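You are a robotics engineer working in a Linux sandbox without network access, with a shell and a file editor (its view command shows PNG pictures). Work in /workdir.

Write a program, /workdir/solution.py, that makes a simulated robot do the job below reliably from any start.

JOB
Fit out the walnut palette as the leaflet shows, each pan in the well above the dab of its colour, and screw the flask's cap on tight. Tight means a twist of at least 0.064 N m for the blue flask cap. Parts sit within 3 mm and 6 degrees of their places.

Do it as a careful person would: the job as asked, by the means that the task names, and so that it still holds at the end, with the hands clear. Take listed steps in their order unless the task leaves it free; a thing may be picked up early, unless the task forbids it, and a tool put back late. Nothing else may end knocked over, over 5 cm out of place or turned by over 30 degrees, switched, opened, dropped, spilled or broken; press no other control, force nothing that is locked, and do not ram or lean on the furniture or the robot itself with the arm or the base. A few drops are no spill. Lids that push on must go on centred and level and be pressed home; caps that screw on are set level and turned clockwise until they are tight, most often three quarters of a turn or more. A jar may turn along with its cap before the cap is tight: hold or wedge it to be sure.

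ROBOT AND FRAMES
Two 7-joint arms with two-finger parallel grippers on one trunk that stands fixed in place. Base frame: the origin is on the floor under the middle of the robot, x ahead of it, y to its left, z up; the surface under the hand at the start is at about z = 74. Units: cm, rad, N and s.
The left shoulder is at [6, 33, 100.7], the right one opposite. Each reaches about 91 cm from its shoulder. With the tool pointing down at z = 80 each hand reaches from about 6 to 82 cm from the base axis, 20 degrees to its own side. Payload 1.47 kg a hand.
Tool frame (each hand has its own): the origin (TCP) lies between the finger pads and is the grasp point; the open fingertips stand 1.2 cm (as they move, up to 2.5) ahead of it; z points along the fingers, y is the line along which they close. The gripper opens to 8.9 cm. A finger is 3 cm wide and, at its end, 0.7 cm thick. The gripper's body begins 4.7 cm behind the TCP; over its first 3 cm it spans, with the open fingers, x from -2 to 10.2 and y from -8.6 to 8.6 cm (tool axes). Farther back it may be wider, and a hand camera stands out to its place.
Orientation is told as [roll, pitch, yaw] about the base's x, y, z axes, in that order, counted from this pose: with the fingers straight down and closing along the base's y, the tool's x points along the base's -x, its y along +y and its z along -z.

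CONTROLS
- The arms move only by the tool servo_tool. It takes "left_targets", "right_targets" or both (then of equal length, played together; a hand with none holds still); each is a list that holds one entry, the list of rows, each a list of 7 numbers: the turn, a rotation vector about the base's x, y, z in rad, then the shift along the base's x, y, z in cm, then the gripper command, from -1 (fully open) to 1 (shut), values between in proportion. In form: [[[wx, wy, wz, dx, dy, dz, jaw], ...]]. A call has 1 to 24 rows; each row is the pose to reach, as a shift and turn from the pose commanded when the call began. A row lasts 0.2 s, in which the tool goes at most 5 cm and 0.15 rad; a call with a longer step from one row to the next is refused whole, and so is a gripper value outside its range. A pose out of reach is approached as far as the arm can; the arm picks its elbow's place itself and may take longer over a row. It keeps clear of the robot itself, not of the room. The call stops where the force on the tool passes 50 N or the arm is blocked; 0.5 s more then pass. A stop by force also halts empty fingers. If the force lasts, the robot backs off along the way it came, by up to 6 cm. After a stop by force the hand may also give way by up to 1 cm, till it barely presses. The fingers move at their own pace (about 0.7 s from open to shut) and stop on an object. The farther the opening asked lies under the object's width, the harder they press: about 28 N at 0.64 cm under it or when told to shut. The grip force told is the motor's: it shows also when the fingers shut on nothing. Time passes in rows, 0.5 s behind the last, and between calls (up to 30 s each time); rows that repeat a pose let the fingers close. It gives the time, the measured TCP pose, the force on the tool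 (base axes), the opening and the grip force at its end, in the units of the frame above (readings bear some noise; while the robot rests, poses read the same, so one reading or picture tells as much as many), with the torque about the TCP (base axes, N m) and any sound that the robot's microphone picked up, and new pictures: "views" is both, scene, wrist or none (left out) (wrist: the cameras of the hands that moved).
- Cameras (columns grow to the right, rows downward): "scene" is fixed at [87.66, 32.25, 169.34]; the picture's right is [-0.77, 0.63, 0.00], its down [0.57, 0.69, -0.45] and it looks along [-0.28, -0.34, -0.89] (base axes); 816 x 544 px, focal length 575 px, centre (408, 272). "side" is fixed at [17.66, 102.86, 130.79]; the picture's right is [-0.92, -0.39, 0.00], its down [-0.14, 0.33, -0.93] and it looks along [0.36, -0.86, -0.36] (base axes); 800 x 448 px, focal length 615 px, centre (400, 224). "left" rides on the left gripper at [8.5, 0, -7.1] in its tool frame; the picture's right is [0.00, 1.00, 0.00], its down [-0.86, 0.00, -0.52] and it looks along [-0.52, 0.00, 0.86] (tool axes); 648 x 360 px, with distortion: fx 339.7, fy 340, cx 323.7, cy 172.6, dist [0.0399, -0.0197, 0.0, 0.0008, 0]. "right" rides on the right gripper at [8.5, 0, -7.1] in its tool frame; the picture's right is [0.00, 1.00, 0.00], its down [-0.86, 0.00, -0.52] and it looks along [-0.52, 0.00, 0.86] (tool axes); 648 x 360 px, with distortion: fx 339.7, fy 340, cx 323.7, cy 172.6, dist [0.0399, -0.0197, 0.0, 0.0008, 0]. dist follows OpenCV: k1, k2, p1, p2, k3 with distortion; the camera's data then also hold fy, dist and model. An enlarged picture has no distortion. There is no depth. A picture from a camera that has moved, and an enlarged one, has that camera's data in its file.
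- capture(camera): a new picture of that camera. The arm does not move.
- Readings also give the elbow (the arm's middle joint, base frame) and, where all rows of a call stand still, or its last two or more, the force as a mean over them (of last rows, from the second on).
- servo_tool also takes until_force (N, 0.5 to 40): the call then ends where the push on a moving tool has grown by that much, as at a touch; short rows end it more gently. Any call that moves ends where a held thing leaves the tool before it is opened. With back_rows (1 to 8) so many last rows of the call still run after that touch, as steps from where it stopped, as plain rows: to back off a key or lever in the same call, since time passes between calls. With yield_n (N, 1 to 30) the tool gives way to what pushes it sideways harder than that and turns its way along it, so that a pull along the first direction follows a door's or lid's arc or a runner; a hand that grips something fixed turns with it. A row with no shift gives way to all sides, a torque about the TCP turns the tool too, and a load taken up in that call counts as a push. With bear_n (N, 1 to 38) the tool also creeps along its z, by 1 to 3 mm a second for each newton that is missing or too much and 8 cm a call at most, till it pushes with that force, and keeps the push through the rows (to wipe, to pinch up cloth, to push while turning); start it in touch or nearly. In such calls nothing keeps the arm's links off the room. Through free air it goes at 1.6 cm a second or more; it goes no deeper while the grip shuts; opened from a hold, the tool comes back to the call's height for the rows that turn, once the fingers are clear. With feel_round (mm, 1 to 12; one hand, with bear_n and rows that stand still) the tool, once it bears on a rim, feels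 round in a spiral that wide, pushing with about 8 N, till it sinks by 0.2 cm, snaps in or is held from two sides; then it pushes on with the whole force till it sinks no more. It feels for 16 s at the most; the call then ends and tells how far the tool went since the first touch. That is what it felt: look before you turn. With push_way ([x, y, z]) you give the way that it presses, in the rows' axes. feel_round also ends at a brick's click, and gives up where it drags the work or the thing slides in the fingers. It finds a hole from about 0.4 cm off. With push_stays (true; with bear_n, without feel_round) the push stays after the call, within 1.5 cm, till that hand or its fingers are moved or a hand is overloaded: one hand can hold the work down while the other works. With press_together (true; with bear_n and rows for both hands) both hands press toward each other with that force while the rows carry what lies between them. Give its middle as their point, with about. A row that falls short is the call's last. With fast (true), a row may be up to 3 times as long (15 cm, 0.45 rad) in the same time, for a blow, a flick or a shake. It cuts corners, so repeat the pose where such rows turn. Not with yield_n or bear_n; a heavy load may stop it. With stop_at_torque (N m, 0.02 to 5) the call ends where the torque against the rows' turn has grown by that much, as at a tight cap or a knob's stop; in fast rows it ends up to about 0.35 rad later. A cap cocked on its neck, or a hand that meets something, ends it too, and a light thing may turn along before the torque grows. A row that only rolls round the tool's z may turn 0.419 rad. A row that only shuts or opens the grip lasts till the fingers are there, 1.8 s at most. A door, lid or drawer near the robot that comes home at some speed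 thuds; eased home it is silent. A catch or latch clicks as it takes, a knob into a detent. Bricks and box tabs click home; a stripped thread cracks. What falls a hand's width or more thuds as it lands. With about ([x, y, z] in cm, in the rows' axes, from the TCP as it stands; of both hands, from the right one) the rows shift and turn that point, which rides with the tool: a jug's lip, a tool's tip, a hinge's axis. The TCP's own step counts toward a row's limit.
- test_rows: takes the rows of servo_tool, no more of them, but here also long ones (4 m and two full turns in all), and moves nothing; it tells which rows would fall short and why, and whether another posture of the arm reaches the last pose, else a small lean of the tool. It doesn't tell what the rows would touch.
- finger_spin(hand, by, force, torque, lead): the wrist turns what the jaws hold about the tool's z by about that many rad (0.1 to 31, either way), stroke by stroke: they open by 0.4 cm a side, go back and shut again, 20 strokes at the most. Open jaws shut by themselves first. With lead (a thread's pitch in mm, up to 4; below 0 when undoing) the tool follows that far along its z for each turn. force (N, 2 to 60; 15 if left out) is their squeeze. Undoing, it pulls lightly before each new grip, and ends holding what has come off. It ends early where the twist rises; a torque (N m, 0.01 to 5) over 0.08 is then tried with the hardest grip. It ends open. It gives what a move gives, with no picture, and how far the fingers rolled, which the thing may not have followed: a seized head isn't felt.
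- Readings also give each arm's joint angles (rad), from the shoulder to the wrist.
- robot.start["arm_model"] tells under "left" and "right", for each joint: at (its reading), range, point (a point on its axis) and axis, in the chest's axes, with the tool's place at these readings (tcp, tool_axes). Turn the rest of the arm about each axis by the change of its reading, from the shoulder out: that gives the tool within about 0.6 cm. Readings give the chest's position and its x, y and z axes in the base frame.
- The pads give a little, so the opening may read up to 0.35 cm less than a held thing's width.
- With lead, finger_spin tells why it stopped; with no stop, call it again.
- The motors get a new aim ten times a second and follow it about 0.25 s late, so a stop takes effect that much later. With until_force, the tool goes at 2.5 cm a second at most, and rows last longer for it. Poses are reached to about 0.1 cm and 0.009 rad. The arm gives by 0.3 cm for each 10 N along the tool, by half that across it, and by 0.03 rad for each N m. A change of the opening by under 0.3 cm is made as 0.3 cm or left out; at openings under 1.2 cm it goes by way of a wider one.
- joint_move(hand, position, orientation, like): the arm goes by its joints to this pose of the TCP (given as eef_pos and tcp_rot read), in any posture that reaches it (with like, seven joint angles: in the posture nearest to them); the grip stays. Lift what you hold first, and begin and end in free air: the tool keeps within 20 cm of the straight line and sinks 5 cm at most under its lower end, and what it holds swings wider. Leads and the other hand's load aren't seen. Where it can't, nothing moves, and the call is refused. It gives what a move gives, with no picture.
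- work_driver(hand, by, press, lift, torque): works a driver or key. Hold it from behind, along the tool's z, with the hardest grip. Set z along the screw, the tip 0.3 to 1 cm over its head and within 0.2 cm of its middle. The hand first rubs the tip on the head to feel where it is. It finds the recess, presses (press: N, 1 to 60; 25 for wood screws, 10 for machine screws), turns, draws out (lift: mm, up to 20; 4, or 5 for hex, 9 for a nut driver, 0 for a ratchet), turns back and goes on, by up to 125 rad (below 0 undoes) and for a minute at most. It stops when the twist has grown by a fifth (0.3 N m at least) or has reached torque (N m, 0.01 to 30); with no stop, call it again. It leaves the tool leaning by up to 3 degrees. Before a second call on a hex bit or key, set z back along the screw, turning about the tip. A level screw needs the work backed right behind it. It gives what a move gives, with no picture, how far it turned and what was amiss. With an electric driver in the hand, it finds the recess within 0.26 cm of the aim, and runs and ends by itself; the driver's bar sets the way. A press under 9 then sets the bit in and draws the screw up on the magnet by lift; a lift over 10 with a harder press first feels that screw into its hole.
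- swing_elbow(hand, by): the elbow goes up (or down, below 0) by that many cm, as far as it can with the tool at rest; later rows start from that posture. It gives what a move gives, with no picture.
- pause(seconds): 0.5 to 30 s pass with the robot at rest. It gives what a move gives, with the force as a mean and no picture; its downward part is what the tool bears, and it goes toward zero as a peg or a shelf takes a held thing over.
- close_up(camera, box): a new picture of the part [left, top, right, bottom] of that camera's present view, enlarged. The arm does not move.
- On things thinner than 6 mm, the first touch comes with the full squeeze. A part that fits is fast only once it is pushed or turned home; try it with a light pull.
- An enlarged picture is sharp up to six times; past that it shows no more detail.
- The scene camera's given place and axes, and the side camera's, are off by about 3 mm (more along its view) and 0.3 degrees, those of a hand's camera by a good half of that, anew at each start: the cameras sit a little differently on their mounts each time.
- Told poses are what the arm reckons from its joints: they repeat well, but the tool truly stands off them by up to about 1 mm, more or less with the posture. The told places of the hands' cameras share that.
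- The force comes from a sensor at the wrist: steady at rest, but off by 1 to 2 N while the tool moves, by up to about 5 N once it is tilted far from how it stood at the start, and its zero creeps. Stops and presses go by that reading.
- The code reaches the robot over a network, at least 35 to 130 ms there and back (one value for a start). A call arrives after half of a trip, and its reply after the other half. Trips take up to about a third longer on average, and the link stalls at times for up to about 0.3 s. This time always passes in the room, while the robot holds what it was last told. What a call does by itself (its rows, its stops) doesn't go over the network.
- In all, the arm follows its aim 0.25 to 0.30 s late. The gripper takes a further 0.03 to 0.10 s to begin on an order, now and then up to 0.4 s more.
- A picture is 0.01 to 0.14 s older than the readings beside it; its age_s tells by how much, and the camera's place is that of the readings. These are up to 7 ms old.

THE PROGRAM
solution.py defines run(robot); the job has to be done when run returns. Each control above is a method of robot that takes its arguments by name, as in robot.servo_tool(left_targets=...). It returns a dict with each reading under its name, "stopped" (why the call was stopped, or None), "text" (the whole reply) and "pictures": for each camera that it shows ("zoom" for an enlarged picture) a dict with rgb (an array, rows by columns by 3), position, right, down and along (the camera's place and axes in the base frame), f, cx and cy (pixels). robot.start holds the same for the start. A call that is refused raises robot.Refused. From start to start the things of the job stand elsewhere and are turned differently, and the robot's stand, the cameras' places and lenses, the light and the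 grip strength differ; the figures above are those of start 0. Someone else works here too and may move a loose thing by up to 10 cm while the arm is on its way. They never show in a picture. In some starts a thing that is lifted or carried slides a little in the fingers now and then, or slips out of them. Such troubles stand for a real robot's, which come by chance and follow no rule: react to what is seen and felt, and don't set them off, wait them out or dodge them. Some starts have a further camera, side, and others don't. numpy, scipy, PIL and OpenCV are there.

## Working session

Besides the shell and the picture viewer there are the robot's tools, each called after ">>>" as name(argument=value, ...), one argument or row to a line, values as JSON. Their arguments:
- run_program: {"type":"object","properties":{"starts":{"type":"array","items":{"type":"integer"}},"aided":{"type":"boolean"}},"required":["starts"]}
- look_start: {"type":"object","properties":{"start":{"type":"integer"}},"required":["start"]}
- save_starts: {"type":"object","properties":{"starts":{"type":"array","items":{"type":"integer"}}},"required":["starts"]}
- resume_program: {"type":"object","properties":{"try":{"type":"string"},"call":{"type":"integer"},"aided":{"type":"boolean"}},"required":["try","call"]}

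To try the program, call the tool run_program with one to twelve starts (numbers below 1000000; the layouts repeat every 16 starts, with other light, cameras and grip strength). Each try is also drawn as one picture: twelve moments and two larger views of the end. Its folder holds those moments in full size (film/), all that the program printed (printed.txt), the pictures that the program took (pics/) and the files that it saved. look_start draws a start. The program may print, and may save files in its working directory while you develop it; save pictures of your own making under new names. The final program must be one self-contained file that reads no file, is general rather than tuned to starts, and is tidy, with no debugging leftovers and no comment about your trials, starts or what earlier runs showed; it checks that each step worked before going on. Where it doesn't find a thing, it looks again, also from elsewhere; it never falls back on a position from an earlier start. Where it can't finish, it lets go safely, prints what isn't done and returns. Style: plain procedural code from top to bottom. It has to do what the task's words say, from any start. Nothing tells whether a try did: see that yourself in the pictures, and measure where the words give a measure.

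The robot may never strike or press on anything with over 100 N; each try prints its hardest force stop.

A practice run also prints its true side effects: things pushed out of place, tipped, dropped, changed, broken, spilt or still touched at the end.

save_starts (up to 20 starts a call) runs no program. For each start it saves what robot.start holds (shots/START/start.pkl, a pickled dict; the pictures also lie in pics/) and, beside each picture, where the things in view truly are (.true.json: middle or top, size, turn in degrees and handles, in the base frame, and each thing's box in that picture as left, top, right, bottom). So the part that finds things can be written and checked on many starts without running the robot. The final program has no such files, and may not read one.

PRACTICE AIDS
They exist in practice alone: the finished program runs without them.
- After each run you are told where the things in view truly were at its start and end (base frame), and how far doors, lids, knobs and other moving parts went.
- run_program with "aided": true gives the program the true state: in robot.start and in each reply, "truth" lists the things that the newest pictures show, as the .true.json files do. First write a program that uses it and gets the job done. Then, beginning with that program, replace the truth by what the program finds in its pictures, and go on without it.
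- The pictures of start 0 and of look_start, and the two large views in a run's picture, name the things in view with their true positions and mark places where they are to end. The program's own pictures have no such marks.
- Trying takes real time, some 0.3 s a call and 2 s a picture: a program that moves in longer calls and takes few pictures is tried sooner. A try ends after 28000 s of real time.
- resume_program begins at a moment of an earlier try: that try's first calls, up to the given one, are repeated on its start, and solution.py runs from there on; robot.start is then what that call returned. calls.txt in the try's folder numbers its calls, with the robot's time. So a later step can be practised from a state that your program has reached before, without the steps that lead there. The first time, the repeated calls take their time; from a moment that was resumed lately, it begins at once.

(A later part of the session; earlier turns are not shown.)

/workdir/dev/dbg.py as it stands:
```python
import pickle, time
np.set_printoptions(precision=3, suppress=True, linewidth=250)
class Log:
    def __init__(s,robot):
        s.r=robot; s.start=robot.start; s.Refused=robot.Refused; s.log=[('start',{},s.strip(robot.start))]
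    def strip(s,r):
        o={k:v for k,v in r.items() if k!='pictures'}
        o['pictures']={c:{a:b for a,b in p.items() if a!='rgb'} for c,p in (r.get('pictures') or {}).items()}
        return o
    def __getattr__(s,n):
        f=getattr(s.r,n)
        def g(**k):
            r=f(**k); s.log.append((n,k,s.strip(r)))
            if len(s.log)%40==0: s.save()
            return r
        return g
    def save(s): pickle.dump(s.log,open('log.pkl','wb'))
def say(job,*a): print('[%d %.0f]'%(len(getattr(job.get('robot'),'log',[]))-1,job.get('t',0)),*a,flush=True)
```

```bash
cd /workdir && cat dev/p4_plan.py
```

```text
# ---------------------------------------------------------------- planning

HOVER = 7.0
LEANS = (0.0, 0.2, -0.2, 0.42, 0.6, 0.75)


def cloud(kind, where):
    """Points that fill a thing."""
    length, width, height = SIZES[kind]
    lines = [np.linspace(-size / 2, size / 2, int(size / 0.45) + 2) for size in (length, width)]
    points = np.array(list(itertools.product(*lines, (height,) if kind == 'palette' else (0, height / 2, height))))
    if not PERIODS[kind]:
        points[:, :2] /= np.maximum(1, np.linalg.norm(points[:, :2], axis=1, keepdims=True) / (length / 2))
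    return apply(where, points)


def footprint(kind, where, margin):
    local = apply(np.linalg.inv(where), CELLS)
    return np.all(np.abs(local - (0, 0, SIZES[kind][2] / 2)) < SIZES[kind] / 2 + margin, axis=2)


def obstacles(job, leave=None, with_palette=True):
    """Points of all that a hand must keep clear of. Beyond the bare table, leaflets and walls are taken to rise steeply."""
    things = [(KINDS[name], thing['pose']) for name, thing in loose_parts(job).items()]
    known = np.any([footprint(kind, where, 1.3) for kind, where in things + [('palette', job['palette'])]], axis=0)
    bare = grey_opening((job['bare'] > 0.35 * job['seen']) | known, 5)
    edge = grey_opening(grey_closing((bare * CELLS[..., 0]).max(axis=0), 23), 15)
    beyond = CELLS[..., 0] - grey_erosion(edge, 7) - 0.8
    clutter = cv2.erode(((job['bare'] == 0) & (job['seen'] > 0) & ~known).astype(np.uint8), np.ones((2, 2), np.uint8)) > 0
    heights = np.where(beyond > 0, np.minimum(1.75 * beyond, 26), 2.6 * (clutter & (CELLS[..., 0] > 24)))
    points = [(CELLS + heights[..., None] * (0, 0, 1))[heights > 0]]
    points += [cloud(KINDS[name], thing['pose']) for name, thing in loose_parts(job).items() if name != leave]
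    points += [cloud(KINDS[name], job['palette'] @ where) for name, where in job['placed'].items() if name != leave]
    return np.vstack(points + [cloud('palette', job['palette'])] * with_palette)


def clearance(points, tool, width, opening, load=None):
    """The least gap between the points and a hand whose fingers move between two openings, with the points of its load."""
    near = points[np.abs(points[:, :2] - tool[:2, 3]).max(axis=1) < 17]
    local = apply(np.linalg.inv(tool), near)
    folded = np.column_stack([local[:, 0], np.abs(local[:, 1]), local[:, 2]])
    tip = fingertip(width)
    boxes = [((-1.58, width / 2, -4.7), (1.58, opening / 2 + 0.7, tip)),
             ((-1.7, width / 2, -4.7), (1.7, opening / 2 + 1.0, tip - 1.6)),
             ((-1.9, 0, -4.7), (1.9, max(opening / 2 + 1.6, 5.0), tip - 4.6)),
             ((-2.2, 0, -12), (2.2, 6.5 + opening / 4, -4.7)), ((0, 0, -12), (10.4, 3.0, -4.7)), ((-5, 0, -35), (5, 5, -7.7))]
    gaps = [np.maximum(low - folded, folded - high).max(axis=1).min(initial=9) for low, high in np.array(boxes)]
    if load is not None:
        gaps.append(np.maximum(load.min(axis=0) - local, local - load.max(axis=0)).max(axis=1).min(initial=9))
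    return min(gaps)


def strain(arm, tool, points, width, opening):
    """How awkward it is to work at this pose and above it; infinite where it can't be done."""
    if abs(lean_and_wrist(arm, tool)[1]) > 2.75 or np.linalg.norm((tool[:3, 3] - 28 * tool[:3, 2] - arm['points'][0])[:2]) > 76:
        return np.inf
    poses = [tool, shifted(tool, (0, 0, HOVER))]
    gap = min(clearance(points, where, width, opening) for where in poses)
    if gap < -0.1:
        return np.inf
    cost = 1.5 * max(0.0, 0.35 - gap) + 0.7 * max(0.0, 0.8 - gap)
    for where in poses:
        joints = posture(arm, where)
        if joints is None or abs(joints[6]) > 2.75 or joints[3] < 0.78:
            return np.inf
        cost += 0.5 * max(0.0, abs(joints[6]) - 2.2) + max(0.0, 1.15 - joints[3])
    return cost


def grips(kind, lean, final):
    """Ways to hold a part with this lean: the tool's pose in the part's frame, the width held and a cost."""
    quarters = {'pan': (0, 2) if final else (0, 1, 2, 3), 'dish': (1, 3), 'brush': (0, 2),
                'cup': np.arange(8) / 2, 'cap': np.arange(8) / 2}.get(kind, (0, 1, 2, 3))
    for quarter in quarters:
        width = 1.12 if kind == 'brush' else SIZES[kind][1 - int(quarter) % 2]
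        height = (GRIP_HEIGHTS[kind] if final or kind == 'flask' else min(GRIP_HEIGHTS[kind], 0.3)) + 1.45 * abs(np.sin(lean))
        for shift in (0, 0.4, -0.4) if kind == 'pan' else (0,):
            tool = (level(-1.5 * (kind == 'brush'), 0, 0, quarter * np.pi / 2) @ pose((shift - lean, 0, height), (0, lean, 0))
                    @ DOWN @ pose((0, 0, -fingertip(width))))
            yield {'tool': tool, 'width': width, 'cost': 4 * abs(lean) + 0.5 * abs(shift) + 0.15 * width}


def variants(kind, where):
    """The poses in which a part looks the same."""
    return [where @ level(0, 0, 0, yaw) for yaw in np.arange(0, 2 * np.pi - 0.01, PERIODS[kind] or np.pi / 4)]


def picks(job, kind, source, lean, final, points):
    for (hand, arm), grip in itertools.product(job['arms'].items(), grips(kind, lean, final)):
        for roll in (0, 0.2, -0.2) if kind == 'brush' and not lean else (0,):
            rolled = pose((0, 0, 0.6 + 0.9 * abs(roll)), (roll, 0, 0)) @ pose((0, 0, -0.6))
            cost = strain(arm, source @ rolled @ grip['tool'], points, grip['width'], grip['width'] + 1.5)
            if cost < np.inf:
                yield dict(grip, hand=hand, take=rolled @ grip['tool'], cost=grip['cost'] + cost + 5 * abs(roll))


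def best_move(job, name, source, goals, final, points, goal_points, limit=np.inf):
    """The cheapest way for one hand to take a part from the source to one of the goals, or None."""
    kind, best = KINDS[name], None
    for lean in LEANS:
        if 4 * abs(lean) >= limit or (final and abs(lean) > (0 if kind == 'cap' else 0.3)):
            break
        for pick in sorted(picks(job, kind, source, lean, final, points), key=lambda pick: pick['cost']):
            arm = job['arms'][pick['hand']]
            for goal in goals:
                if pick['cost'] < limit:
                    cost = pick['cost'] + strain(arm, goal @ pick['tool'], goal_points, pick['width'], pick['width'] + 0.7)
                    cost += 0.05 * abs(lean_and_wrist(arm, goal @ pick['tool'])[1] - lean_and_wrist(arm, source @ pick['take'])[1])
                    if cost < limit:
                        best, limit = dict(pick, goal=goal, cost=cost, final=final), cost
    return best


def free_spots(kind, points, start, end):
    """Places on the table with room for a part and a hand, those on the way first."""
    spots = [np.array([x, y]) for x in range(32, 64, 3) for y in range(-36, 37, 3)]
    rooms = [np.linalg.norm(points[:, :2] - spot, axis=1).min() - SIZES[kind].max() / 2 for spot in spots]
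    costs = [np.linalg.norm(spot - start[:2, 3]) + np.linalg.norm(spot - end[:2, 3]) + 0.6 * np.linalg.norm(spot - (38, 0))
             + 8 * max(0.0, 4.5 - room) for spot, room in zip(spots, rooms)]
    return [spots[i] for i in np.argsort(costs) if rooms[i] > 1.5]


def plan(job, name, source):
    """The next move for a part: into its place if one hand can do that well, else to a spot from where one can."""
    kind, seat = KINDS[name], job['palette'] @ seat_of(job, name)
    points, seat_points = obstacles(job, name), obstacles(job, name, with_palette=False)
    direct = best_move(job, name, source, variants(kind, seat), True, points, seat_points)
    limit = direct['cost'] - 1.2 if direct else np.inf
    if limit < 1.0:
        return direct
    for x, y in free_spots(kind, points, source, seat)[:12:2]:
        onward = []
        for yaw in np.arange(0, PERIODS[kind] or 0.1, np.pi / 4):
            move = best_move(job, name, level(x, y, TABLE_Z, yaw), variants(kind, seat), True, points, seat_points, limit)
            onward += [(move['cost'], level(x, y, TABLE_Z, yaw))] if move else []
        least = min((cost for cost, _ in onward), default=0)
        goals = [goal for cost, spot in onward if cost < least + 0.4 for goal in variants(kind, spot)]
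        relay = goals and best_move(job, name, source, goals, False, points, points, limit - least + 0.6)
        if relay:
            return relay
    return direct


def seat_of(job, name):
    """Where a part is to end, in the palette's frame."""
    if name == 'cap':
        return seat_of(job, 'flask') @ pose((0, 0, 5.35))
    return level(*job['seats'][name], PALETTE_HEIGHT - DEPTHS[KINDS[name]], 0)
```

```bash
cd /workdir && cat dev/p5_job.py
```

```text
# ---------------------------------------------------------------- looking round

# Where the left hand looks from (x, y, heading); the right hand takes the mirrored poses.
SURVEY = ((50, 42, np.pi), (64, 42, np.pi / 2), (56, 22, np.pi / 2), (33, 13, 0), (55, 4, 0), (56, 8, -np.pi / 2), (56, 42, -np.pi / 2))
SECOND_SURVEY = ((45, 15, np.pi), (64, 15, np.pi), (64, 42, np.pi), (42, 35, np.pi / 2), (42, 0, np.pi / 2), (42, 25, -np.pi / 2),
                 (64, 25, -np.pi / 2), (50, 42, -0.6))


def survey(job, stations):
    """Pictures of the whole table from both hands. The open fingers in them tell how each camera really sits."""
    pictures = []
    for hand, side in HANDS.items():
        arm, own = job['arms'][hand], []
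        park(job, 'left' if hand == 'right' else 'right')
        set_opening(job, hand, OPEN)
        for x, y, heading in stations:
            if swing(job, hand, level(x, y * side, TABLE_Z + 32, heading * side) @ DOWN):
                own.append(look(job, hand))
        fingers = [fit([(picture, [])], 'fingers', picture['tool'], (0.3, 0.3, 0.3, 0.003, 0.003, 0.003), reach=0.3) for picture in own]
        if own:
            offset = np.median([(np.linalg.inv(picture['tool']) @ where)[:3, 3] for picture, where in zip(own, fingers)], axis=0)
            arm['offset'] = arm['offset'] + offset
            for picture in own:
                picture['eye'] -= picture['tool'][:3, :3] @ offset
        pictures += own
    absorb(job, pictures)
    return pictures


def views_of(job, place, height, count):
    """Pictures of a place from up to this many sides, each with the hand that gets there more easily."""
    points = obstacles(job)
    for heading in np.array([0, 4, 2, 6, 1, 5, 3, 7]) * np.pi / 4:
        tool = level(*place[:2, 3], TABLE_Z + height, heading) @ pose((8.5 - 0.45 * (height + 7), 0, 0)) @ DOWN
        cost, hand = min((strain(arm, shifted(tool, (0, 0, -3)), points, OPEN, OPEN) + 0.01 * abs(tool[1, 3] - arm['points'][0, 1]), hand)
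                         for hand, arm in job['arms'].items())
        if count and cost < np.inf and travel(job, hand, tool):
            count -= 1
            set_opening(job, hand, OPEN)
            yield look(job, hand)


def locate(job, name):
    """The loose part of this name; looks near where it last was, then everywhere, if it is not known."""
    if name not in loose_parts(job) and name in job['last']:
        for picture in views_of(job, job['last'][name], 22, 4):
            absorb(job, [picture])
            if name in loose_parts(job):
                break
    for stations in (SECOND_SURVEY, SURVEY):
        if name not in loose_parts(job):
            survey(job, stations)
    return loose_parts(job).get(name)


# ---------------------------------------------------------------- handling

# Steps along and across the tool in which a pocket is searched for.
NUDGES = ((0, 0), (-1, 0), (1, 0), (0, 0), (0, -1), (0, 1), (-2, 0), (2, 0), (-1, -1), (1, 1), (-1, 1), (1, -1), (-3, 0), (3, 0), (0, -2), (0, 2))


def take(job, name, thing, move):
    """Looks at a loose part from above, grips it and lifts it a little. Returns its pose in the hand, or None."""
    hand, kind, planned = move['hand'], KINDS[name], thing['pose']
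    arm = job['arms'][hand]
    job['last'][name] = planned
    if not travel(job, hand, shifted(planned @ move['take'], (0, 0, HOVER))):
        return None
    set_opening(job, hand, OPEN)
    absorb(job, [look(job, hand)])
    say(job, 'hover', name, hand, 'merit %.2f' % thing['merits'][name], 'moved', thing['pose'][:3, 3] - planned[:3, 3], arm['joints'])  # DBG
    if loose_parts(job).get(name) is not thing or apart(thing['pose'], planned) > 1:
        return None
    source = thing['pose'] if PERIODS[kind] else shifted(planned, thing['pose'][:3, 3] - planned[:3, 3])
    source = level(*source[:2, 3], TABLE_Z, yaw_of(source))
    if not close_on(job, hand, kind, source @ move['take'], move['width']):
        return None
    job['held'], job['things'] = name, [other for other in job['things'] if apart(other['pose'], source) > 1.7]
    job['bare'] += 20 * footprint(kind, source, 1.3)
    rise(job, hand, 1.0)
    return np.linalg.inv(move['tool'])


def close_on(job, hand, kind, tool, width):
    """Goes down round a part and grips it. Backs off if something is in the way or the width is not the part's."""
    set_opening(job, hand, width + 1.5)
    glide(job, hand, shifted(tool, (0, 0, min(SIZES[kind][2] + 1.0, 5.0))))
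    glide(job, hand, tool, 0.5, until_force=6.0)
    if job['arms'][hand]['now'][2, 3] < tool[2, 3] + 0.25:
        reached = set_opening(job, hand, width - 0.5 if kind == 'sponge' else 0)
        say(job, 'closed %.2f' % reached, job['arms'][hand]['now'][:3, 3] - tool[:3, 3])  # DBG
        if kind == 'sponge' or abs(reached - width) < 0.3:
            return True
        set_opening(job, hand, max(reached, width) + 1.0)
    say(job, 'no grip', job['arms'][hand]['now'][:3, 3] - tool[:3, 3])  # DBG
    rise(job, hand, HOVER)
    return False


def in_hand(job, hand, kind, held, closely):
    """A picture, and the held part's pose in the hand as it shows there (None if it is gone)."""
    picture, pivot = look(job, hand), np.abs(held[1, :3])
    tool = picture['tool']
    expected = tool @ held
    # The size in the picture tells the depth of a part in the hand, unless it is soft or seen end-on.
    depth = 0.002 if kind in ('sponge', 'brush') else 0.3
    if kind == 'sponge':
        kind = 'sponge squeezed along' if pivot[0] > 0.5 else 'sponge squeezed across'
    views = [(picture, [])]
    if closely:
        views.append((look_closely(job, hand, picture, np.vstack(bodies_of(kind, expected))), []))
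    middle = pose(apply(held, (0, 0, SIZES[kind][2] / 2)))
    swung = [tool @ middle @ pose(vector=(0, angle, 0)) @ np.linalg.inv(middle) @ held for angle in np.arange(-6, 7) * 0.1]
    slid = search(picture, kind, swung, tool[:3, ::2][:, :2].T, 1.2, 0.08)[1]
    options = []
    for start, play, bonus in ((expected, 0.002, 0.08), (shifted(expected, slid[:3, 3] - expected[:3, 3]), 0.002, 0.02), (slid, 0.1, 0.0)):
        where = fit(views, kind, start, np.r_[0.3, 0.3, depth, 0.002 + play * pivot[:2], 0.005], reach=0.15)
        options.append((np.mean([support(view, kind, where, [])[0] for view, _ in views]) + bonus, where))
    score, where = max(options, key=lambda option: option[0])
    job['hand'] = np.array([option[0] for option in options]); job['slid'] = np.r_[(np.linalg.inv(expected) @ where)[:3, 3], turn_vector(np.linalg.inv(expected) @ where)]  # DBG
    return picture, np.linalg.inv(tool) @ where if score > 0.5 else None


def carry(job, hand, name, held, goal):
    """Takes the held part over to the goal, no higher than it has to."""
    arm, load, points = job['arms'][hand], cloud(KINDS[name], held), obstacles(job, name)
    tool, options = goal @ np.linalg.inv(held), []
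    for z in max(arm['now'][2, 3], tool[2, 3]) + np.arange(0, 12, 1.0):
        start, end = [shifted(where, (0, 0, z - where[2, 3])) for where in (arm['now'], tool)]
        gap = min(clearance(points, where, arm['width'], arm['width'], load) for where in [start] + between(arm, start, end, 1.5))
        options.append((min(gap, 1.3) - 0.01 * z, start, end))
        if gap > 1.3:
            break
    _, start, end = max(options, key=lambda option: option[0])
    say(job, 'carry z %.1f gap %.2f' % (start[2, 3], _ + 0.01 * start[2, 3]))  # DBG
    return all(glide(job, hand, where) for where in (start, end))


def let_go(job, hand):
    set_opening(job, hand, job['arms'][hand]['width'] + (1.2 if job['held'] == 'sponge' else 0.7))
    job['held'] = None
    rise(job, hand, HOVER)


def put_down(job, hand, name, held, spot):
    """Sets the held part on the table at this spot."""
    kind = KINDS[name]
    if carry(job, hand, name, held, shifted(spot, (0, 0, 1))):
        glide(job, hand, shifted(spot, (0, 0, 1)) @ np.linalg.inv(held), 1.5)
        glide(job, hand, shifted(spot, (0, 0, -0.3)) @ np.linalg.inv(held), 0.2, until_force=3.0)
    job['last'][name] = job['arms'][hand]['now']
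    let_go(job, hand)
    set_opening(job, hand, OPEN)
    absorb(job, [look(job, hand)])


def over_palette(job, hand, name, held, seat):
    """Carries the held part over its seat, wherever the palette now is. Returns its pose in the hand, or None."""
    kind = KINDS[name]
    above = shifted(seat, (0, 0, DEPTHS.get(kind, 1.05) + 2.5))
    for _ in range(3):
        believed = job['palette']
        if not carry(job, hand, name, held, believed @ above):
            return None
        picture, held = in_hand(job, hand, kind, held, False)
        if held is None:
            return None
        found = track_palette(job, picture, believed, picture['fingers'] + bodies_of(kind, picture['tool'] @ held))
        say(job, 'over', name, found, np.array(job['quality']), job['palette'][:3, 3] - believed[:3, 3], job['hand'], 'slid', job['slid'])  # DBG
        if found and apart(job['palette'], believed) < 1.5:
            return held
        if not found:
            glide(job, hand, staging(job['arms'][hand], job['arms'][hand]['now']))
            picture = look(job, hand)
            find_table(picture)
            find_palette(job, [picture], bodies_of(kind, picture['tool'] @ held))
    return None


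def line_up(job, hand, name, held, aim):
    """Steers the held part to a pose in the palette's frame, measuring both in the same pictures."""
    kind, arm = KINDS[name], job['arms'][hand]
    glide(job, hand, shifted(job['palette'] @ aim, (0, 0, 0.1)) @ np.linalg.inv(held), 1.0)
    for turn_number in range(6):
        picture, held = in_hand(job, hand, kind, held, True)
        if held is None or not track_palette(job, picture, job['palette'], picture['fingers'] + bodies_of(kind, picture['tool'] @ held), 0.3):
            return None
        error = np.linalg.inv(picture['tool'] @ held) @ job['palette'] @ aim
        say(job, '  line', error[:3, 3], turn_vector(error), 'held', held[:3, 3], job['hand'], np.array(job['quality']), '%.2f' % job['palette'][2, 3])  # DBG
        close = np.abs(np.r_[error[:2, 3], 0.5 * error[2, 3], 6 * turn_vector(error)]).max() < 0.11
        share = 0.5 if close else 1.0
        glide(job, hand, picture['tool'] @ held @ pose(share * error[:3, 3], share * turn_vector(error)) @ np.linalg.inv(held))
        if close:
            break
    return held


def foot_height(job, hand, held):
    return (np.linalg.inv(job['palette']) @ job['arms'][hand]['now'] @ held)[2, 3] - PALETTE_HEIGHT


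def insert(job, hand, name, held, seat):
    """Lowers the held part into its pocket; where it lands on the rim, it tries again a little to one side."""
    kind, arm = KINDS[name], job['arms'][hand]
    depth = DEPTHS[kind]
    for nudge in NUDGES:
        bias = arm['bias'] + np.multiply(nudge, (0.06, 0.05))
        aside = job['palette'][:2, :2].T @ arm['now'][:2, :2] @ bias
        held = line_up(job, hand, name, held, shifted(seat, (*aside, depth + 0.2)))
        if held is None:
            return None
        glide(job, hand, shifted(arm['now'], (0, 0, -foot_height(job, hand, held) - depth - 0.12)), 0.15, until_force=3.0)
        say(job, 'insert', name, nudge, bias, 'foot %.2f' % foot_height(job, hand, held))  # DBG
        if foot_height(job, hand, held) < -min(0.6 * depth, depth - 0.3) - 0.17 * (kind != 'brush'):
            arm['bias'] = np.clip((arm['bias'] + bias) / 2, -0.1, 0.1)
            return held
        rise(job, hand, 0.3 - foot_height(job, hand, held))
    return None


def seen_in_place(job, name, picture):
    """The pose in which a picture shows a placed part, in the palette's frame, and how sure that is."""
    kind, seat = KINDS[name], job['palette'] @ job['placed'][name]
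    view = dict(picture, floor=job['palette'][2, 3] + PALETTE_HEIGHT + 0.05)
    cover = picture['fingers'] + [body for body in placed_bodies(job, job['palette'], name)
                                  if apart(pose(body.mean(axis=0)), pose(picture['eye'])) < apart(seat, pose(picture['eye']))]
    where = fit([(view, cover)], kind, seat, (0.3, 0.3, 0.1, 0.05, 0.05, 0.1), reach=0.25)
    return np.linalg.inv(job['palette']) @ where, support(view, kind, where, cover)


def screw_cap(job, hand, held, seat):
    arm = job['arms'][hand]
    picture = look(job, hand)
    cover = picture['fingers'] + bodies_of('cap', picture['tool'] @ held)
    flask = fit([(dict(picture, floor=TABLE_Z + PALETTE_HEIGHT + 0.1), cover)], 'flask', job['palette'] @ job['placed']['flask'], (0.1, 0.1, 0.05, 0.003, 0.003, 0.03))
    neck = apply(np.linalg.inv(job['palette']) @ flask, (0, 0, SIZES['flask'][2]))
    say(job, 'neck', neck)  # DBG
    held = line_up(job, hand, 'cap', held, shifted(seat, neck - seat[:3, 3] + (0, 0, 0.2)))
    if held is None:
        return False
    glide(job, hand, shifted(arm['now'], (0, 0, -1.6)), 0.15, until_force=4.0)
    say(job, 'cap down', foot_height(job, hand, held) + 1.4)  # DBG
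    for _ in range(3):
        reply = note_readings(job, job['robot'].finger_spin(hand=hand, by=12.0, force=25.0, torque=0.1, lead=3.0))
        say(job, 'spin', reply['text'][-150:].replace(chr(10), ' | '), foot_height(job, hand, held) + 1.4)  # DBG
        if reply['stopped']:
            break
    arm['jaw'] = 1 - 2 * arm['width'] / OPEN
    return True


def fit_in(job, name):
    """Gets one part from the table into its place. Returns whether that worked."""
    for _ in range(7):
        thing = locate(job, name)
        move = thing and plan(job, name, thing['pose'])
        if not move:
            return False
        say(job, 'PLAN', name, move['hand'], 'final' if move['final'] else 'relay', 'cost %.2f' % move['cost'], thing['pose'][:2, 3], move['goal'][:2, 3], 'lean %.2f' % np.arccos(-move['take'][2, 2]))  # DBG
        hand, held = move['hand'], None
        seat = np.linalg.inv(job['palette']) @ move['goal']
        held = take(job, name, thing, move)
        if held is None:
            continue
        if not move['final']:
            put_down(job, hand, name, held, move['goal'])
            continue
        held = over_palette(job, hand, name, held, seat)
        done = held is not None and (screw_cap(job, hand, held, seat) if name == 'cap' else insert(job, hand, name, held, seat) is not None)
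        job['last'][name] = job['arms'][hand]['now']
        let_go(job, hand)
        if done:
            job['placed'][name] = seat
            set_opening(job, hand, OPEN)
            picture = look(job, hand)
            track_palette(job, picture, job['palette'], picture['fingers'])
            where, sure = seen_in_place(job, name, picture)
            error = np.linalg.inv(seat) @ where
            say(job, 'SEATED', name, error[:3, 3], turn_vector(error), np.array(sure))  # DBG
            return True
        say(job, 'FAILED', name)  # DBG
        for picture in views_of(job, job['last'][name], 18, 4):  # DBG
            absorb(job, [picture]); say(job, 'VIEW', name, name in loose_parts(job))  # DBG
        if name not in loose_parts(job): return False  # DBG
    return False


def run(robot):
    robot = Log(robot)  # DBG
    job = {'robot': robot, 'arms': {hand: arm_of(robot.start, hand) for hand in HANDS}, 'things': [], 'placed': {}, 'last': {},
           'held': None, 'seen': np.zeros(CELLS.shape[:2], int), 'bare': np.zeros(CELLS.shape[:2], int)}
    note_readings(job, robot.start)
    for hand, arm in job['arms'].items():
        arm.update(jaw=-1.0, bias=np.array([-0.03, 0.0]), offset=np.zeros(3), mount=np.linalg.inv(arm['now']) @ camera_pose(robot.start['pictures'][hand]))
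    pictures = survey(job, SURVEY)
    if not find_palette(job, pictures):
        pictures = survey(job, SECOND_SURVEY)
        if not find_palette(job, pictures):
            print('Nothing is done: the palette was not found.')
            return
    job['seats'] = dict(POCKETS, **read_dabs(job, pictures))
    say(job, 'palette', job['palette'][:3, 3], np.degrees(yaw_of(job['palette'])), [job['seats'][n] for n in WARM + COOL] == WELLS, [arm['offset'] for arm in job['arms'].values()])  # DBG
    say(job, {n: (round(t['merits'][n], 2), t['pose'][:2, 3].round(1).tolist()) for n, t in loose_parts(job).items()})  # DBG
    for name in WARM + COOL + ('dish', 'sponge', 'brush', 'cup', 'flask', 'cap'):
        if not fit_in(job, name):
            print('Not done:', name)
    for hand in HANDS:
        park(job, hand)
    robot.save()  # DBG
    print(' ' * 2500)  # DBG
```

```bash
cd /workdir && cat dev/exp1.py dev/off.py tmp/show.py tmp/summ.py tmp/a2.py; ls shots | head -30; ls runs/013_start12 | head; ls runs/013_start12/pics | wc -l
```

```text
RNG=np.random.default_rng()
def insert(job, hand, name, held, seat):
    kind, arm = KINDS[name], job['arms'][hand]
    depth = DEPTHS[kind]
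    def foot():
        look(job,hand); return foot_height(job,hand,held)
    for trial in range(6):
        bias = RNG.uniform(-0.1,0.1,2)+(-0.02,0) if trial<2 else np.array([-0.02,0])
        aside = job['palette'][:2, :2].T @ arm['now'][:2, :2] @ bias
        held = line_up(job, hand, name, held, shifted(seat, (*aside, depth + 0.2)))
        if held is None: return None
        glide(job, hand, shifted(arm['now'], (0, 0, -foot_height(job, hand, held) - depth - 0.12)), 0.15, until_force=3.0)
        f=[foot()]; way=RNG.choice(['helix','bear']); p0=job['palette']
        if f[0]>-0.3:
            ang=np.arange(1,25)*np.pi/3
            if way=='helix':
                rad=np.minimum(0.05+0.01*np.arange(24),0.11)*np.minimum(1,(23-np.arange(24))/3)
                down=np.minimum(np.arange(1,25)/20,1)*(f[0]+depth+0.1)
                r=send(job,hand,[shifted(arm['now'],(a*np.cos(b),a*np.sin(b),-c)) for a,b,c in zip(rad,ang,down)],until_force=9.0)
            else:
                rad=np.minimum(0.03+0.01*np.arange(24),0.12)*np.minimum(1,(23-np.arange(24))/3)
                r=send(job,hand,[shifted(arm['now'],(a*np.cos(b),a*np.sin(b),0)) for a,b in zip(rad,ang)],bear_n=3.0)
            pic=look(job,hand); f.append(foot_height(job,hand,held))
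            track_palette(job,pic,job['palette'],pic['fingers']+bodies_of(kind,pic['tool']@held),0.3)
            say(job,'EXP',name,way,bias,np.array(f),'tip %.2f'%(held[2,3]-2.467),'pal',job['palette'][:2,3]-p0[:2,3],r[hand+'_contact_force'],(r['stopped'] or '')[:40])
        else: say(job,'EXP',name,'straight',bias,np.array(f))
        if f[-1]<-0.3 and trial>=1: return held
        rise(job, hand, 0.3 - foot_height(job, hand, held))
    return held

def drop(job,name,local):
    thing=locate(job,name)
    if not thing: return
    kind=KINDS[name]; spot=job['palette']@level(*local,0,0); points=obstacles(job,name)
    goals=[level(*spot[:2,3],TABLE_Z+5,a) for a in RNG.uniform(0,6.28,4)]
    move=best_move(job,name,thing['pose'],goals,False,points,points)
    if not move: say(job,'no move',name); return
    hand=move['hand']; held=take(job,name,thing,move)
    if held is None: return
    arm=job['arms'][hand]
    goal=shifted(move['goal'],(0,0,3.5 if name=='cap' else 1.0))
    carry(job,hand,name,held,goal)
    if RNG.random()<0.6: glide(job,hand,arm['now']@pose(vector=(RNG.uniform(-.3,.3),RNG.uniform(-.35,.35),0)))
    at=(arm['now']@held)[:3,3]
    set_opening(job,hand,OPEN); job['held']=None
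    rise(job,hand,5)
    n0=len(job['robot'].log)
    for p in views_of(job,pose(at),18,4): pass
    DROPS.append(dict(name=name,at=at,calls=(n0,len(job['robot'].log)),palette=job['palette'],placed=dict(job['placed']),seats=job['seats'],arms={h:dict(a) for h,a in job['arms'].items()},loose={n:t['pose'] for n,t in loose_parts(job).items()}))
    pickle.dump(DROPS,open('drops.pkl','wb')); job['robot'].save()
    say(job,'DROP',name,at)
DROPS=[]
def run(robot):
    robot = Log(robot)
    job = {'robot': robot, 'arms': {hand: arm_of(robot.start, hand) for hand in HANDS}, 'things': [], 'placed': {}, 'last': {},
           'held': None, 'seen': np.zeros(CELLS.shape[:2], int), 'bare': np.zeros(CELLS.shape[:2], int)}
    note_readings(job, robot.start)
    for hand, arm in job['arms'].items():
        arm.update(jaw=-1.0, offset=np.zeros(3), mount=np.linalg.inv(arm['now']) @ camera_pose(robot.start['pictures'][hand]))
    pictures = survey(job, SURVEY)
    find_palette(job, pictures)
    job['seats'] = dict(POCKETS, **read_dabs(job, pictures))
    for name in (WARM+COOL)[:7]: fit_in(job,name)
    pans=[(-8,1),(-8.5,-5),(-1.5,-2),(-4,8),(-13,-2),(-4,-8)]; RNG.shuffle(pans)
    others=[(4.5,-2),(4.5,5.5),(11,4),(10.5,-4),(4,-9.5),(-10,8),(17,0)]; RNG.shuffle(others)
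    for name,local in list(zip(COOL[2:],pans))+list(zip(('sponge','cup','dish','cap','flask'),others))+[('brush',(-5,6))]:
        try: drop(job,name,np.array(local)+RNG.uniform(-1,1,2))
        except Exception as e:
            import traceback; say(job,traceback.format_exc())
    robot.save(); print(' '*2500)
import sys,glob,json,pickle,time,os
sys.path.insert(0,'/workdir')
from mont import mont
for f in sorted(glob.glob('/workdir/dev/p[0-9]_*.py')): exec(compile(open(f).read(),f,'exec'))
np.set_printoptions(precision=3,suppress=True,linewidth=200)
def shot(f):
    c=json.load(open(f.replace('.png','.json'))); c['rgb']=cv2.imread(f)[:,:,::-1].copy(); return c
def tool_of(c):
    r,d,a=[np.array(c[k]) for k in('right','down','along')]; s=0.5172; k=np.sqrt(1-s*s)
    T=np.eye(4); T[:3,0]=-k*d-s*a; T[:3,1]=r; T[:3,2]=-s*d+k*a; T[:3,3]=np.array(c['position'])-T[:3,:3]@[8.5,0,-7.1]; return T
def pic(f,w=8.9):
    c=shot(f); p=prepare(c,tool_of(c),w); p['name']=f; p['tool']=tool_of(c); return p
def kindof(n): return 'pan' if 'pan' in n else n.split()[-1]
def truths(run):
    L=pickle.load(open(run+'/log.pkl','rb')); T={}
    for e in L:
        for t in e[2].get('truth') or []:
            n=t['name'].split()[0] if 'pan' in t['name'] else t['name'].split()[-1]
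            if n not in T and kindof(t['name']) in SHAPES: T[n]=(kindof(t['name']),level(*t['centre'][:2],t['foot_top_z'][0],np.radians(t['yaw'])))
    return T
def draw(p,items,s=1,cover=(),crop=None,sp=0.1):
    im=cv2.resize(p['rgb'],None,fx=s,fy=s,interpolation=cv2.INTER_CUBIC).clip(0,255).astype(np.uint8)[:,:,::-1].copy()
    for k,W in items:
        P,_=outline(p,k,W,sp); P=P[in_sight(p,P,cover)]
        for u,v in (project(p,P)+.5)*s-.5: im[int(round(v)),int(round(u))]=(0,255,0)
    if crop is not None:
        u,v=((project(p,crop[0][None])[0])*s).astype(int); a,b=crop[1:]
        im=cv2.copyMakeBorder(im,b,b,a,a,cv2.BORDER_CONSTANT)[max(v,0):max(v,0)+2*b,max(u,0):max(u,0)+2*a]
    return im
def grid(ims,cols,out,s=1):
    h=max(i.shape[0] for i in ims); w=max(i.shape[1] for i in ims); rows=-(-len(ims)//cols); G=np.zeros((rows*h,cols*w,3),np.uint8)
    for n,i in enumerate(ims): G[n//cols*h:n//cols*h+i.shape[0],n%cols*w:n%cols*w+i.shape[1]]=i
    cv2.imwrite(out,cv2.resize(G,None,fx=s,fy=s,interpolation=cv2.INTER_AREA))
exec(open('/workdir/dev/dbg.py').read())
def callpics(run):
    L=pickle.load(open(run+'/log.pkl','rb'))
    fs=sorted([f for f in glob.glob(run+'/pics/*.png') if not os.path.basename(f).startswith('000')],key=lambda f:int(os.path.basename(f).split('_')[0]))
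    idx=[i for i,e in enumerate(L) if i and e[2]['pictures']]
    return L,dict(zip(idx[::-1],fs[::-1]))
import sys
exec(open('/workdir/dev/off.py').read())
L,P=callpics('runs/'+sys.argv[1]); 
ims=[cv2.imread(P[int(i)]) for i in sys.argv[3:]]
ims=[cv2.resize(i,(648,360),interpolation=cv2.INTER_AREA) for i in ims]
for im,i in zip(ims,sys.argv[3:]): cv2.putText(im,i,(5,20),0,0.7,(0,255,0),2)
grid(ims,int(sys.argv[2]),'tmp/o.png')
import sys,glob,re,collections
for d in sorted(glob.glob('/workdir/runs/%s_start*'%sys.argv[1]),key=lambda d:int(d.split('start')[1])):
    T=open(d+'/printed.txt').read().splitlines(); print('==',d.split('/')[-1])
    n=collections.Counter(l.split()[3] for l in T if '] insert' in l); print('  tries',' '.join('%s%d'%(k[:3],v) for k,v in n.items()))
    for l in T:
        if re.search('stop |FAILED|no grip|Not done|refused|Trace|Error|relay|FALLEN|REDO',l) and 'spin' not in l: print('  ',l[:int(sys.argv[2]) if len(sys.argv)>2 else 150].replace('the commanded pose is now the measured one',''))
        elif 'hover' in l:
            m=re.search(r'merit (\S+) moved \[(.*?)\]',l); v=[float(x) for x in m[2].split()]
            if max(map(abs,v))>0.8 or float(m[1])<0.62: print('  ',l[:90])
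        elif 'SEATED' in l:
            v=[[float(x) for x in g.split()] for g in re.findall(r'\[(.*?)\]',l)[1:]]
            if max(map(abs,v[0]))>0.13 or max(map(abs,v[1]))>0.04 or v[2][0]<0.6: print('  ',l[:120])
        elif 'spin' in l: print('  ',l.split(']')[0],l[l.index('fingers rolled'):][:130])
        elif 'cap down' in l: print('  ',l[:40])
exec(open('/workdir/dev/off.py').read())
import re
for run,offs in (('010_start1',{'left':[0.089,-0.167,0.033],'right':[0.021,-0.056,-0.036]}),('010_start4',{'left':[0.167,0.178,-0.334],'right':[-0.011,-0.003,0.051]})):
    L,P=callpics('runs/'+run); txt=open('runs/'+run+'/printed.txt').read().splitlines()
    m=re.search(r'palette \[(.*?)\] (\S+)',txt[0]); pal=level(*[float(v) for v in m[1].split()][:2],74,np.radians(float(m[2])))
    job={'placed':{},'palette':pal,'seats':dict(POCKETS,**dict(zip(WARM+COOL,WELLS)))}
    st=L[0][2]; arms={h:{} for h in HANDS}; job['arms']=arms; note_readings(job,st)
    mount={h:np.linalg.inv(arms[h]['now'])@camera_pose(st['pictures'][h]) for h in HANDS}
    def pc(i,h,w):
        c=shot(P[i]); c.update({k:v for k,v in list(L[i][2]['pictures'].values())[0].items()}); T=camera_pose(c)@np.linalg.inv(mount[h]); p=prepare(c,T,w); p['eye']-=T[:3,:3]@offs[h]; return p
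    for l in txt:
        if ' PLAN ' in l: name,hand=l.split()[3:5]
        m=re.search(r'held \[(.*?)\]',l)
        if m: hp=np.array(m[1].split(),float)
        m=re.match(r'\[(\d+) \d+\] insert (\w+) (\S+) (\S+) foot (\S+)',l)
        if m and KINDS[name]=='pan':
            i=int(m[1]); z=max(j for j in range(i) if L[j][0]=='close_up')
            wide,zoom,down=pc(z-1,hand,3.0),pc(z,hand,3.0),pc(i+1,hand,3.0)
            H=DOWN.copy(); H[:3,3]=hp
            pass
            W=wide['tool']@H; W=level(*W[:3,3],yaw_of(W))
            cover=wide['fingers']+bodies_of('pan',W)
            track_palette(job,wide,job['palette'],cover,0.8); A=job['palette']
            B=fit([(p,cover+placed_bodies(job,A)) for p in (wide,zoom)],'palette',A,(1,1,0.1,.003,.003,.1),reach=0.1)
            C=fit([(p,cover+placed_bodies(job,A)) for p in (wide,)],'palette',A,(1,1,0.3,.02,.02,.1),reach=0.1)
            W1=fit([(wide,[]),(zoom,[])],'pan',W,(.3,.3,.3,.002,.002,.005),reach=0.12)
            W2=fit([(wide,[])],'pan',W,(.3,.3,.3,.002,.002,.005),reach=0.12)
            Wd=down['tool']@np.linalg.inv(wide['tool'])@W1
            A=fit([(wide,cover+placed_bodies(job,A))],'palette',C,(1,1,0.1,.003,.003,.1),reach=0.2)
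            B=fit([(down,down['fingers']+bodies_of('pan',Wd)+placed_bodies(job,A))],'palette',A,(1,1,0.1,.003,.003,.1),reach=0.15)
            W3=fit([(wide,[]),(zoom,[])],'pan',W,(.3,.3,.3,.002,.1,.05),reach=0.12)
            out=[]
            for pal,w in ((A,W1),(B,W1),(B,W3)):
                foot=(down['tool']@np.linalg.inv(wide['tool'])@w)[:3,3]; s=(pal@seat_of(job,name))[:3,3]
                out.append((DOWN[:3,:3]@level(0,0,0,-yaw_of(wide['tool']@DOWN))[:3,:3]@(foot-s)).round(2))
            ok=float(m[5])<-0.3
            print(run[-1],name,hand[0],'OK ' if ok else '   ',*out,turn_vector(np.linalg.inv(B)@down['tool']@np.linalg.inv(wide['tool'])@W3@level(0,0,0,np.pi*(abs(wrap(yaw_of(W3)-yaw_of(B)))>2))),i,round(np.degrees(wrap(yaw_of(wide['tool']@DOWN)-yaw_of(B)))))
            if ok: job['placed'][name]=seat_of(job,name)
0
1
10
11
12
13
14
15
16
17
18
19
2
20
21
22
23
24
25
26
27
28
29
3
30
31
32
33
34
35
calls.txt
drops.pkl
film
film.png
log.pkl
pics
printed.txt
solution.py
310
```

View /workdir/start0/pics/000_scene.png

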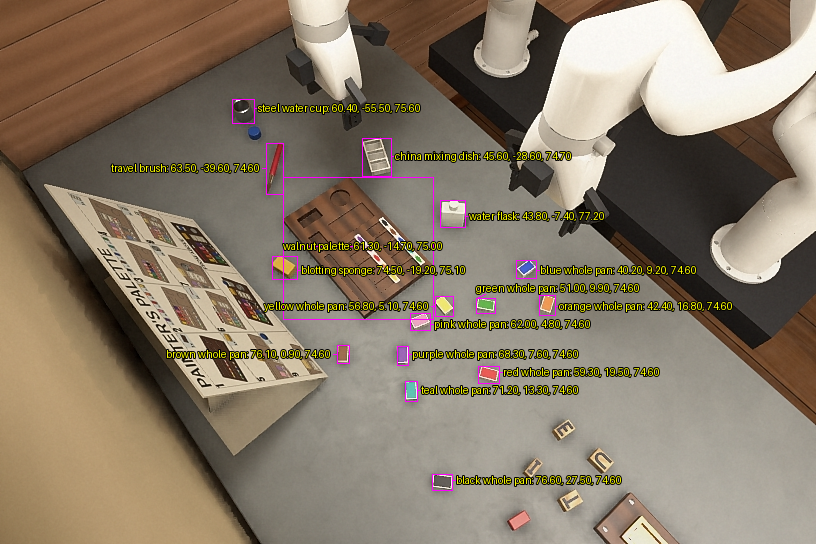

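```bash
cd /workdir && grep -h "EXP" runs/013_start*/printed.txt | cut -c1-150 | awk '{$1="";$2="";print}' | head -100
```

```text
  EXP purple helix [0.067 0.057] [-0.138 -0.417] tip 0.51 pal [-0.066 -0.005] [1.7, 1.7, 0.3]
  EXP purple straight [-0.033 -0.065] [-0.429]
  EXP pink bear [-0.006 -0.083] [-0.034 -0.348] tip 0.38 pal [0.039 0.022] [-1.8, 2.1, 3.9]
  EXP pink straight [0.068 0.066] [-0.372]
  EXP red helix [0.039 0.006] [-0.107 -0.418] tip 0.51 pal [-0.017 -0.011] [1.2, 2.1, 2.8]
  EXP red helix [0.072 0.057] [-0.145 -0.437] tip 0.52 pal [-0.051 0.019] [2.2, 1.5, 0.6]
  EXP orange helix [-0.008 0.071] [-0.055 -0.412] tip 0.50 pal [ 0.031 -0.01 ] [-0.5, 0.8, 3.1]
  EXP orange bear [-0.061 0.097] [-0.064 -0.393] tip 0.50 pal [ 0.008 -0.019] [0.4, 0.2, 2.6]
  EXP yellow helix [-0.025 0.053] [ 0.036 -0.173] tip 0.46 pal [0.013 0.013] [-1.6, 1.2, 0.7] stopped in row 14 (left hand): the force
  EXP yellow helix [-0.027 -0.025] [-0.064 -0.372] tip 0.48 pal [ 0.009 -0.016] [0.2, 0.3, 2.9]
  EXP black straight [-0.007 -0.005] [-0.448]
  EXP black bear [0.058 0.053] [-0.002 -0.083] tip 0.74 pal [-0. -0.019] [3.1, 0.5, 4.0]
  EXP black straight [-0.02 0. ] [-0.434]
  EXP brown bear [-0.042 -0.03 ] [-0.109 -0.398] tip 0.43 pal [-0.001 0.023] [-0.2, -0.3, 3.3]
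  EXP brown helix [-0.028 -0.093] [-0.097 -0.391] tip 0.42 pal [-0.009 0.041] [0.5, -0.5, 3.0]
  EXP purple helix [-0.034 0.003] [-0.135 -0.446] tip 0.65 pal [ 0.016 -0.005] [-0.7, 0.0, 0.1]
  EXP purple bear [-0.019 -0.031] [-0.136 -0.482] tip 0.65 pal [0.031 0.004] [-0.8, -1.6, 4.6]
  EXP pink helix [0.078 0.077] [-0.045 -0.056] tip 0.57 pal [0.017 0.016] [-0.7, 0.1, 7.5]
  EXP pink helix [-0.038 -0.034] [-0.129 -0.415] tip 0.54 pal [0.017 0.024] [-0.3, -0.9, 2.5]
  EXP red straight [ 0.019 -0.086] [-0.356]
  EXP red bear [0.071 0.042] [-0.089 -0.413] tip 0.83 pal [0.041 0.001] [-3.0, 0.7, 4.1]
  EXP orange straight [-0.05 0.015] [-0.425]
  EXP orange straight [-0.088 -0.04 ] [-0.395]
  EXP yellow helix [-0.089 0.052] [-0.055 -0.145] tip 0.51 pal [-0.023 -0.001] [0.4, -0.5, -0.2] stopped in row 20 (right hand): the forc
  EXP yellow bear [-0.063 -0. ] [-0.028 -0.332] tip 0.50 pal [0.05 0.005] [-0.5, 0.0, 3.2]
  EXP black bear [ 0.055 -0.064] [-0.079 -0.457] tip 0.59 pal [0.021 0.022] [-0.3, -1.2, 3.4]
  EXP black bear [-0.112 -0.036] [-0.131 -0.463] tip 0.57 pal [0.008 0.001] [-1.9, -2.6, 4.7]
  EXP brown straight [-0.114 0.097] [-0.404]
  EXP brown bear [0.067 0.012] [-0.065 -0.438] tip 0.58 pal [ 0.017 -0.007] [-2.7, -1.2, 5.1]
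  EXP purple bear [0.075 0.099] [-0.072 -0.064] tip 0.93 pal [0.046 0.006] [-0.1, -2.1, 3.6]
  EXP purple straight [ 0.041 -0.082] [-0.392]
  EXP pink bear [-0.041 -0.059] [-0.249 -0.559] tip 0.63 pal [-0.021 0.055] [0.1, 2.0, 4.3]
  EXP pink bear [-0.057 0.089] [-0.086 -0.431] tip 0.51 pal [ 0.036 -0.012] [-1.5, -0.8, 3.4]
  EXP red helix [0.007 0.061] [-0.149 -0.47 ] tip 0.59 pal [ 0.023 -0.009] [-1.2, 0.0, 0.4]
  EXP red helix [ 0.027 -0.087] [-0.17 -0.454] tip 0.59 pal [-0.042 -0.002] [0.5, -1.0, -0.1]
  EXP orange bear [-0.046 -0.069] [-0.069 -0.387] tip 0.56 pal [0.004 0.036] [-3.0, 1.8, 5.0]
  EXP orange bear [-0.036 -0.044] [-0.127 -0.418] tip 0.57 pal [-0.034 0.013] [-1.7, 0.9, 4.6]
  EXP yellow straight [-0.103 0.019] [-0.543]
  EXP yellow helix [-0.081 0.086] [-0.223 -0.466] tip 0.69 pal [-0.002 0.016] [-0.3, -0.3, -0.2]
  EXP black straight [-0.058 0.047] [-0.437]
  EXP black straight [0.013 0.022] [-0.45]
  EXP purple helix [ 0.08 -0.065] [-0.054 -0.053] tip 0.63 pal [ 0.008 -0.012] [-0.3, -0.2, 0.7] stopped in row 19 (right hand): the forc
  EXP purple straight [-0.019 0.072] [-0.45]
  EXP pink helix [-0.073 0.05 ] [-0.023 -0.361] tip 0.39 pal [-0.023 0.007] [-0.5, 1.1, 3.3]
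  EXP pink helix [0.015 0.054] [-0.142 -0.476] tip 0.52 pal [-0.022 0.016] [-1.8, 2.1, 0.0]
  EXP red straight [-0.116 0.059] [-0.461]
  EXP red bear [-0.067 -0.084] [-0.047 -0.443] tip 0.64 pal [0.018 0.011] [-0.6, -1.2, 2.5]
  EXP orange bear [0.001 0.08 ] [-0.1 -0.452] tip 0.46 pal [ 0.022 -0.034] [-1.7, 2.0, 2.6]
  EXP orange straight [0.06 0.078] [-0.429]
  EXP yellow straight [-0.05 0.002] [-0.437]
  EXP yellow straight [-0.019 -0.048] [-0.406]
  EXP black straight [-0.089 0.002] [-0.465]
  EXP black bear [ 0.034 -0.075] [-0.208 -0.482] tip 0.63 pal [0.018 0.005] [-0.8, -0.1, 3.7]
  EXP brown bear [-0.038 0.013] [-0.139 -0.462] tip 0.50 pal [ 0.026 -0.015] [-1.5, 0.9, 3.5]
  EXP brown straight [-0.081 -0.078] [-0.421]
  EXP purple bear [-0.027 0.092] [-0.036 -0.405] tip 0.50 pal [-0.039 -0.009] [-0.3, 0.0, 2.9]
  EXP purple bear [ 0.077 -0.059] [-0.158 -0.468] tip 0.53 pal [-0.036 -0.012] [-0.4, -0.2, 2.9]
  EXP pink straight [-0.062 -0.063] [-0.329]
  EXP pink helix [-0.117 0.071] [-0.052 -0.39 ] tip 0.52 pal [-0.018 -0.02 ] [0.8, 3.2, 3.1]
  EXP red bear [0.014 0.058] [-0.149 -0.486] tip 0.61 pal [ 0.018 -0.043] [-0.7, 0.4, 2.4]
  EXP red straight [-0.094 0.029] [-0.427]
  EXP orange straight [ 0.007 -0.044] [-0.424]
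  EXP orange straight [-0.035 0.048] [-0.422]
  EXP yellow helix [ 0.063 -0.078] [-0.001 -0.399] tip 0.48 pal [0.014 0.042] [-0.3, -0.2, 2.8]
  EXP yellow straight [-0.016 -0.021] [-0.432]
  EXP black straight [-0.02 -0.027] [-0.394]
  EXP black bear [0.068 0.07 ] [-0.085 -0.112] tip 0.69 pal [0.004 0.007] [-2.3, 2.5, 3.5]
  EXP black straight [-0.02 0. ] [-0.432]
  EXP brown bear [-0.051 0.072] [-0.049 -0.411] tip 0.57 pal [0.011 0.021] [-1.1, 1.4, 3.7]
  EXP brown bear [-0.104 -0.096] [-0.11 -0.45] tip 0.59 pal [0.003 0.012] [0.1, 1.1, 4.2]
  EXP purple helix [-0.021 -0.021] [-0.161 -0.462] tip 0.63 pal [0.018 0.001] [0.4, -0.1, 0.6]
  EXP purple helix [-0.015 0.095] [-0.167 -0.453] tip 0.59 pal [-0.122 -0.016] [0.5, -1.0, 0.4]
  EXP pink bear [0.058 0.06 ] [-0.166 -0.436] tip 0.57 pal [-0.035 -0.013] [0.5, 0.6, 3.5]
  EXP pink straight [ 0.023 -0.005] [-0.415]
  EXP red helix [-0.116 -0.044] [-0.185 -0.455] tip 0.59 pal [0.011 0.018] [-0.6, -1.4, 0.8]
  EXP red bear [0.035 0.056] [-0.184 -0.463] tip 0.63 pal [-0.028 0.01 ] [0.7, 0.3, 3.2]
  EXP orange bear [0.058 0.029] [-0.079 -0.374] tip 0.60 pal [0.009 0.027] [-1.4, -3.3, 3.5]
  EXP orange straight [ 0. -0.058] [-0.389]
  EXP yellow helix [0.053 0.006] [-0.2 -0.474] tip 0.64 pal [-0.046 -0.006] [-0.4, -3.5, 0.5]
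  EXP yellow bear [0.019 0.071] [-0.126 -0.498] tip 0.64 pal [0.071 0.017] [-0.4, -2.3, 3.2]
  EXP black helix [0.059 0.057] [-0.067 -0.449] tip 0.78 pal [-0.009 -0.005] [-1.3, 1.8, 2.4]
  EXP black helix [-0.028 0.068] [-0.198 -0.465] tip 0.78 pal [-0.023 0.004] [0.3, -1.1, 0.4]
  EXP brown straight [ 0.047 -0.014] [-0.474]
  EXP brown bear [-0.108 0.007] [-0.172 -0.493] tip 0.60 pal [0.001 0.029] [-1.0, 1.3, 3.3]
```

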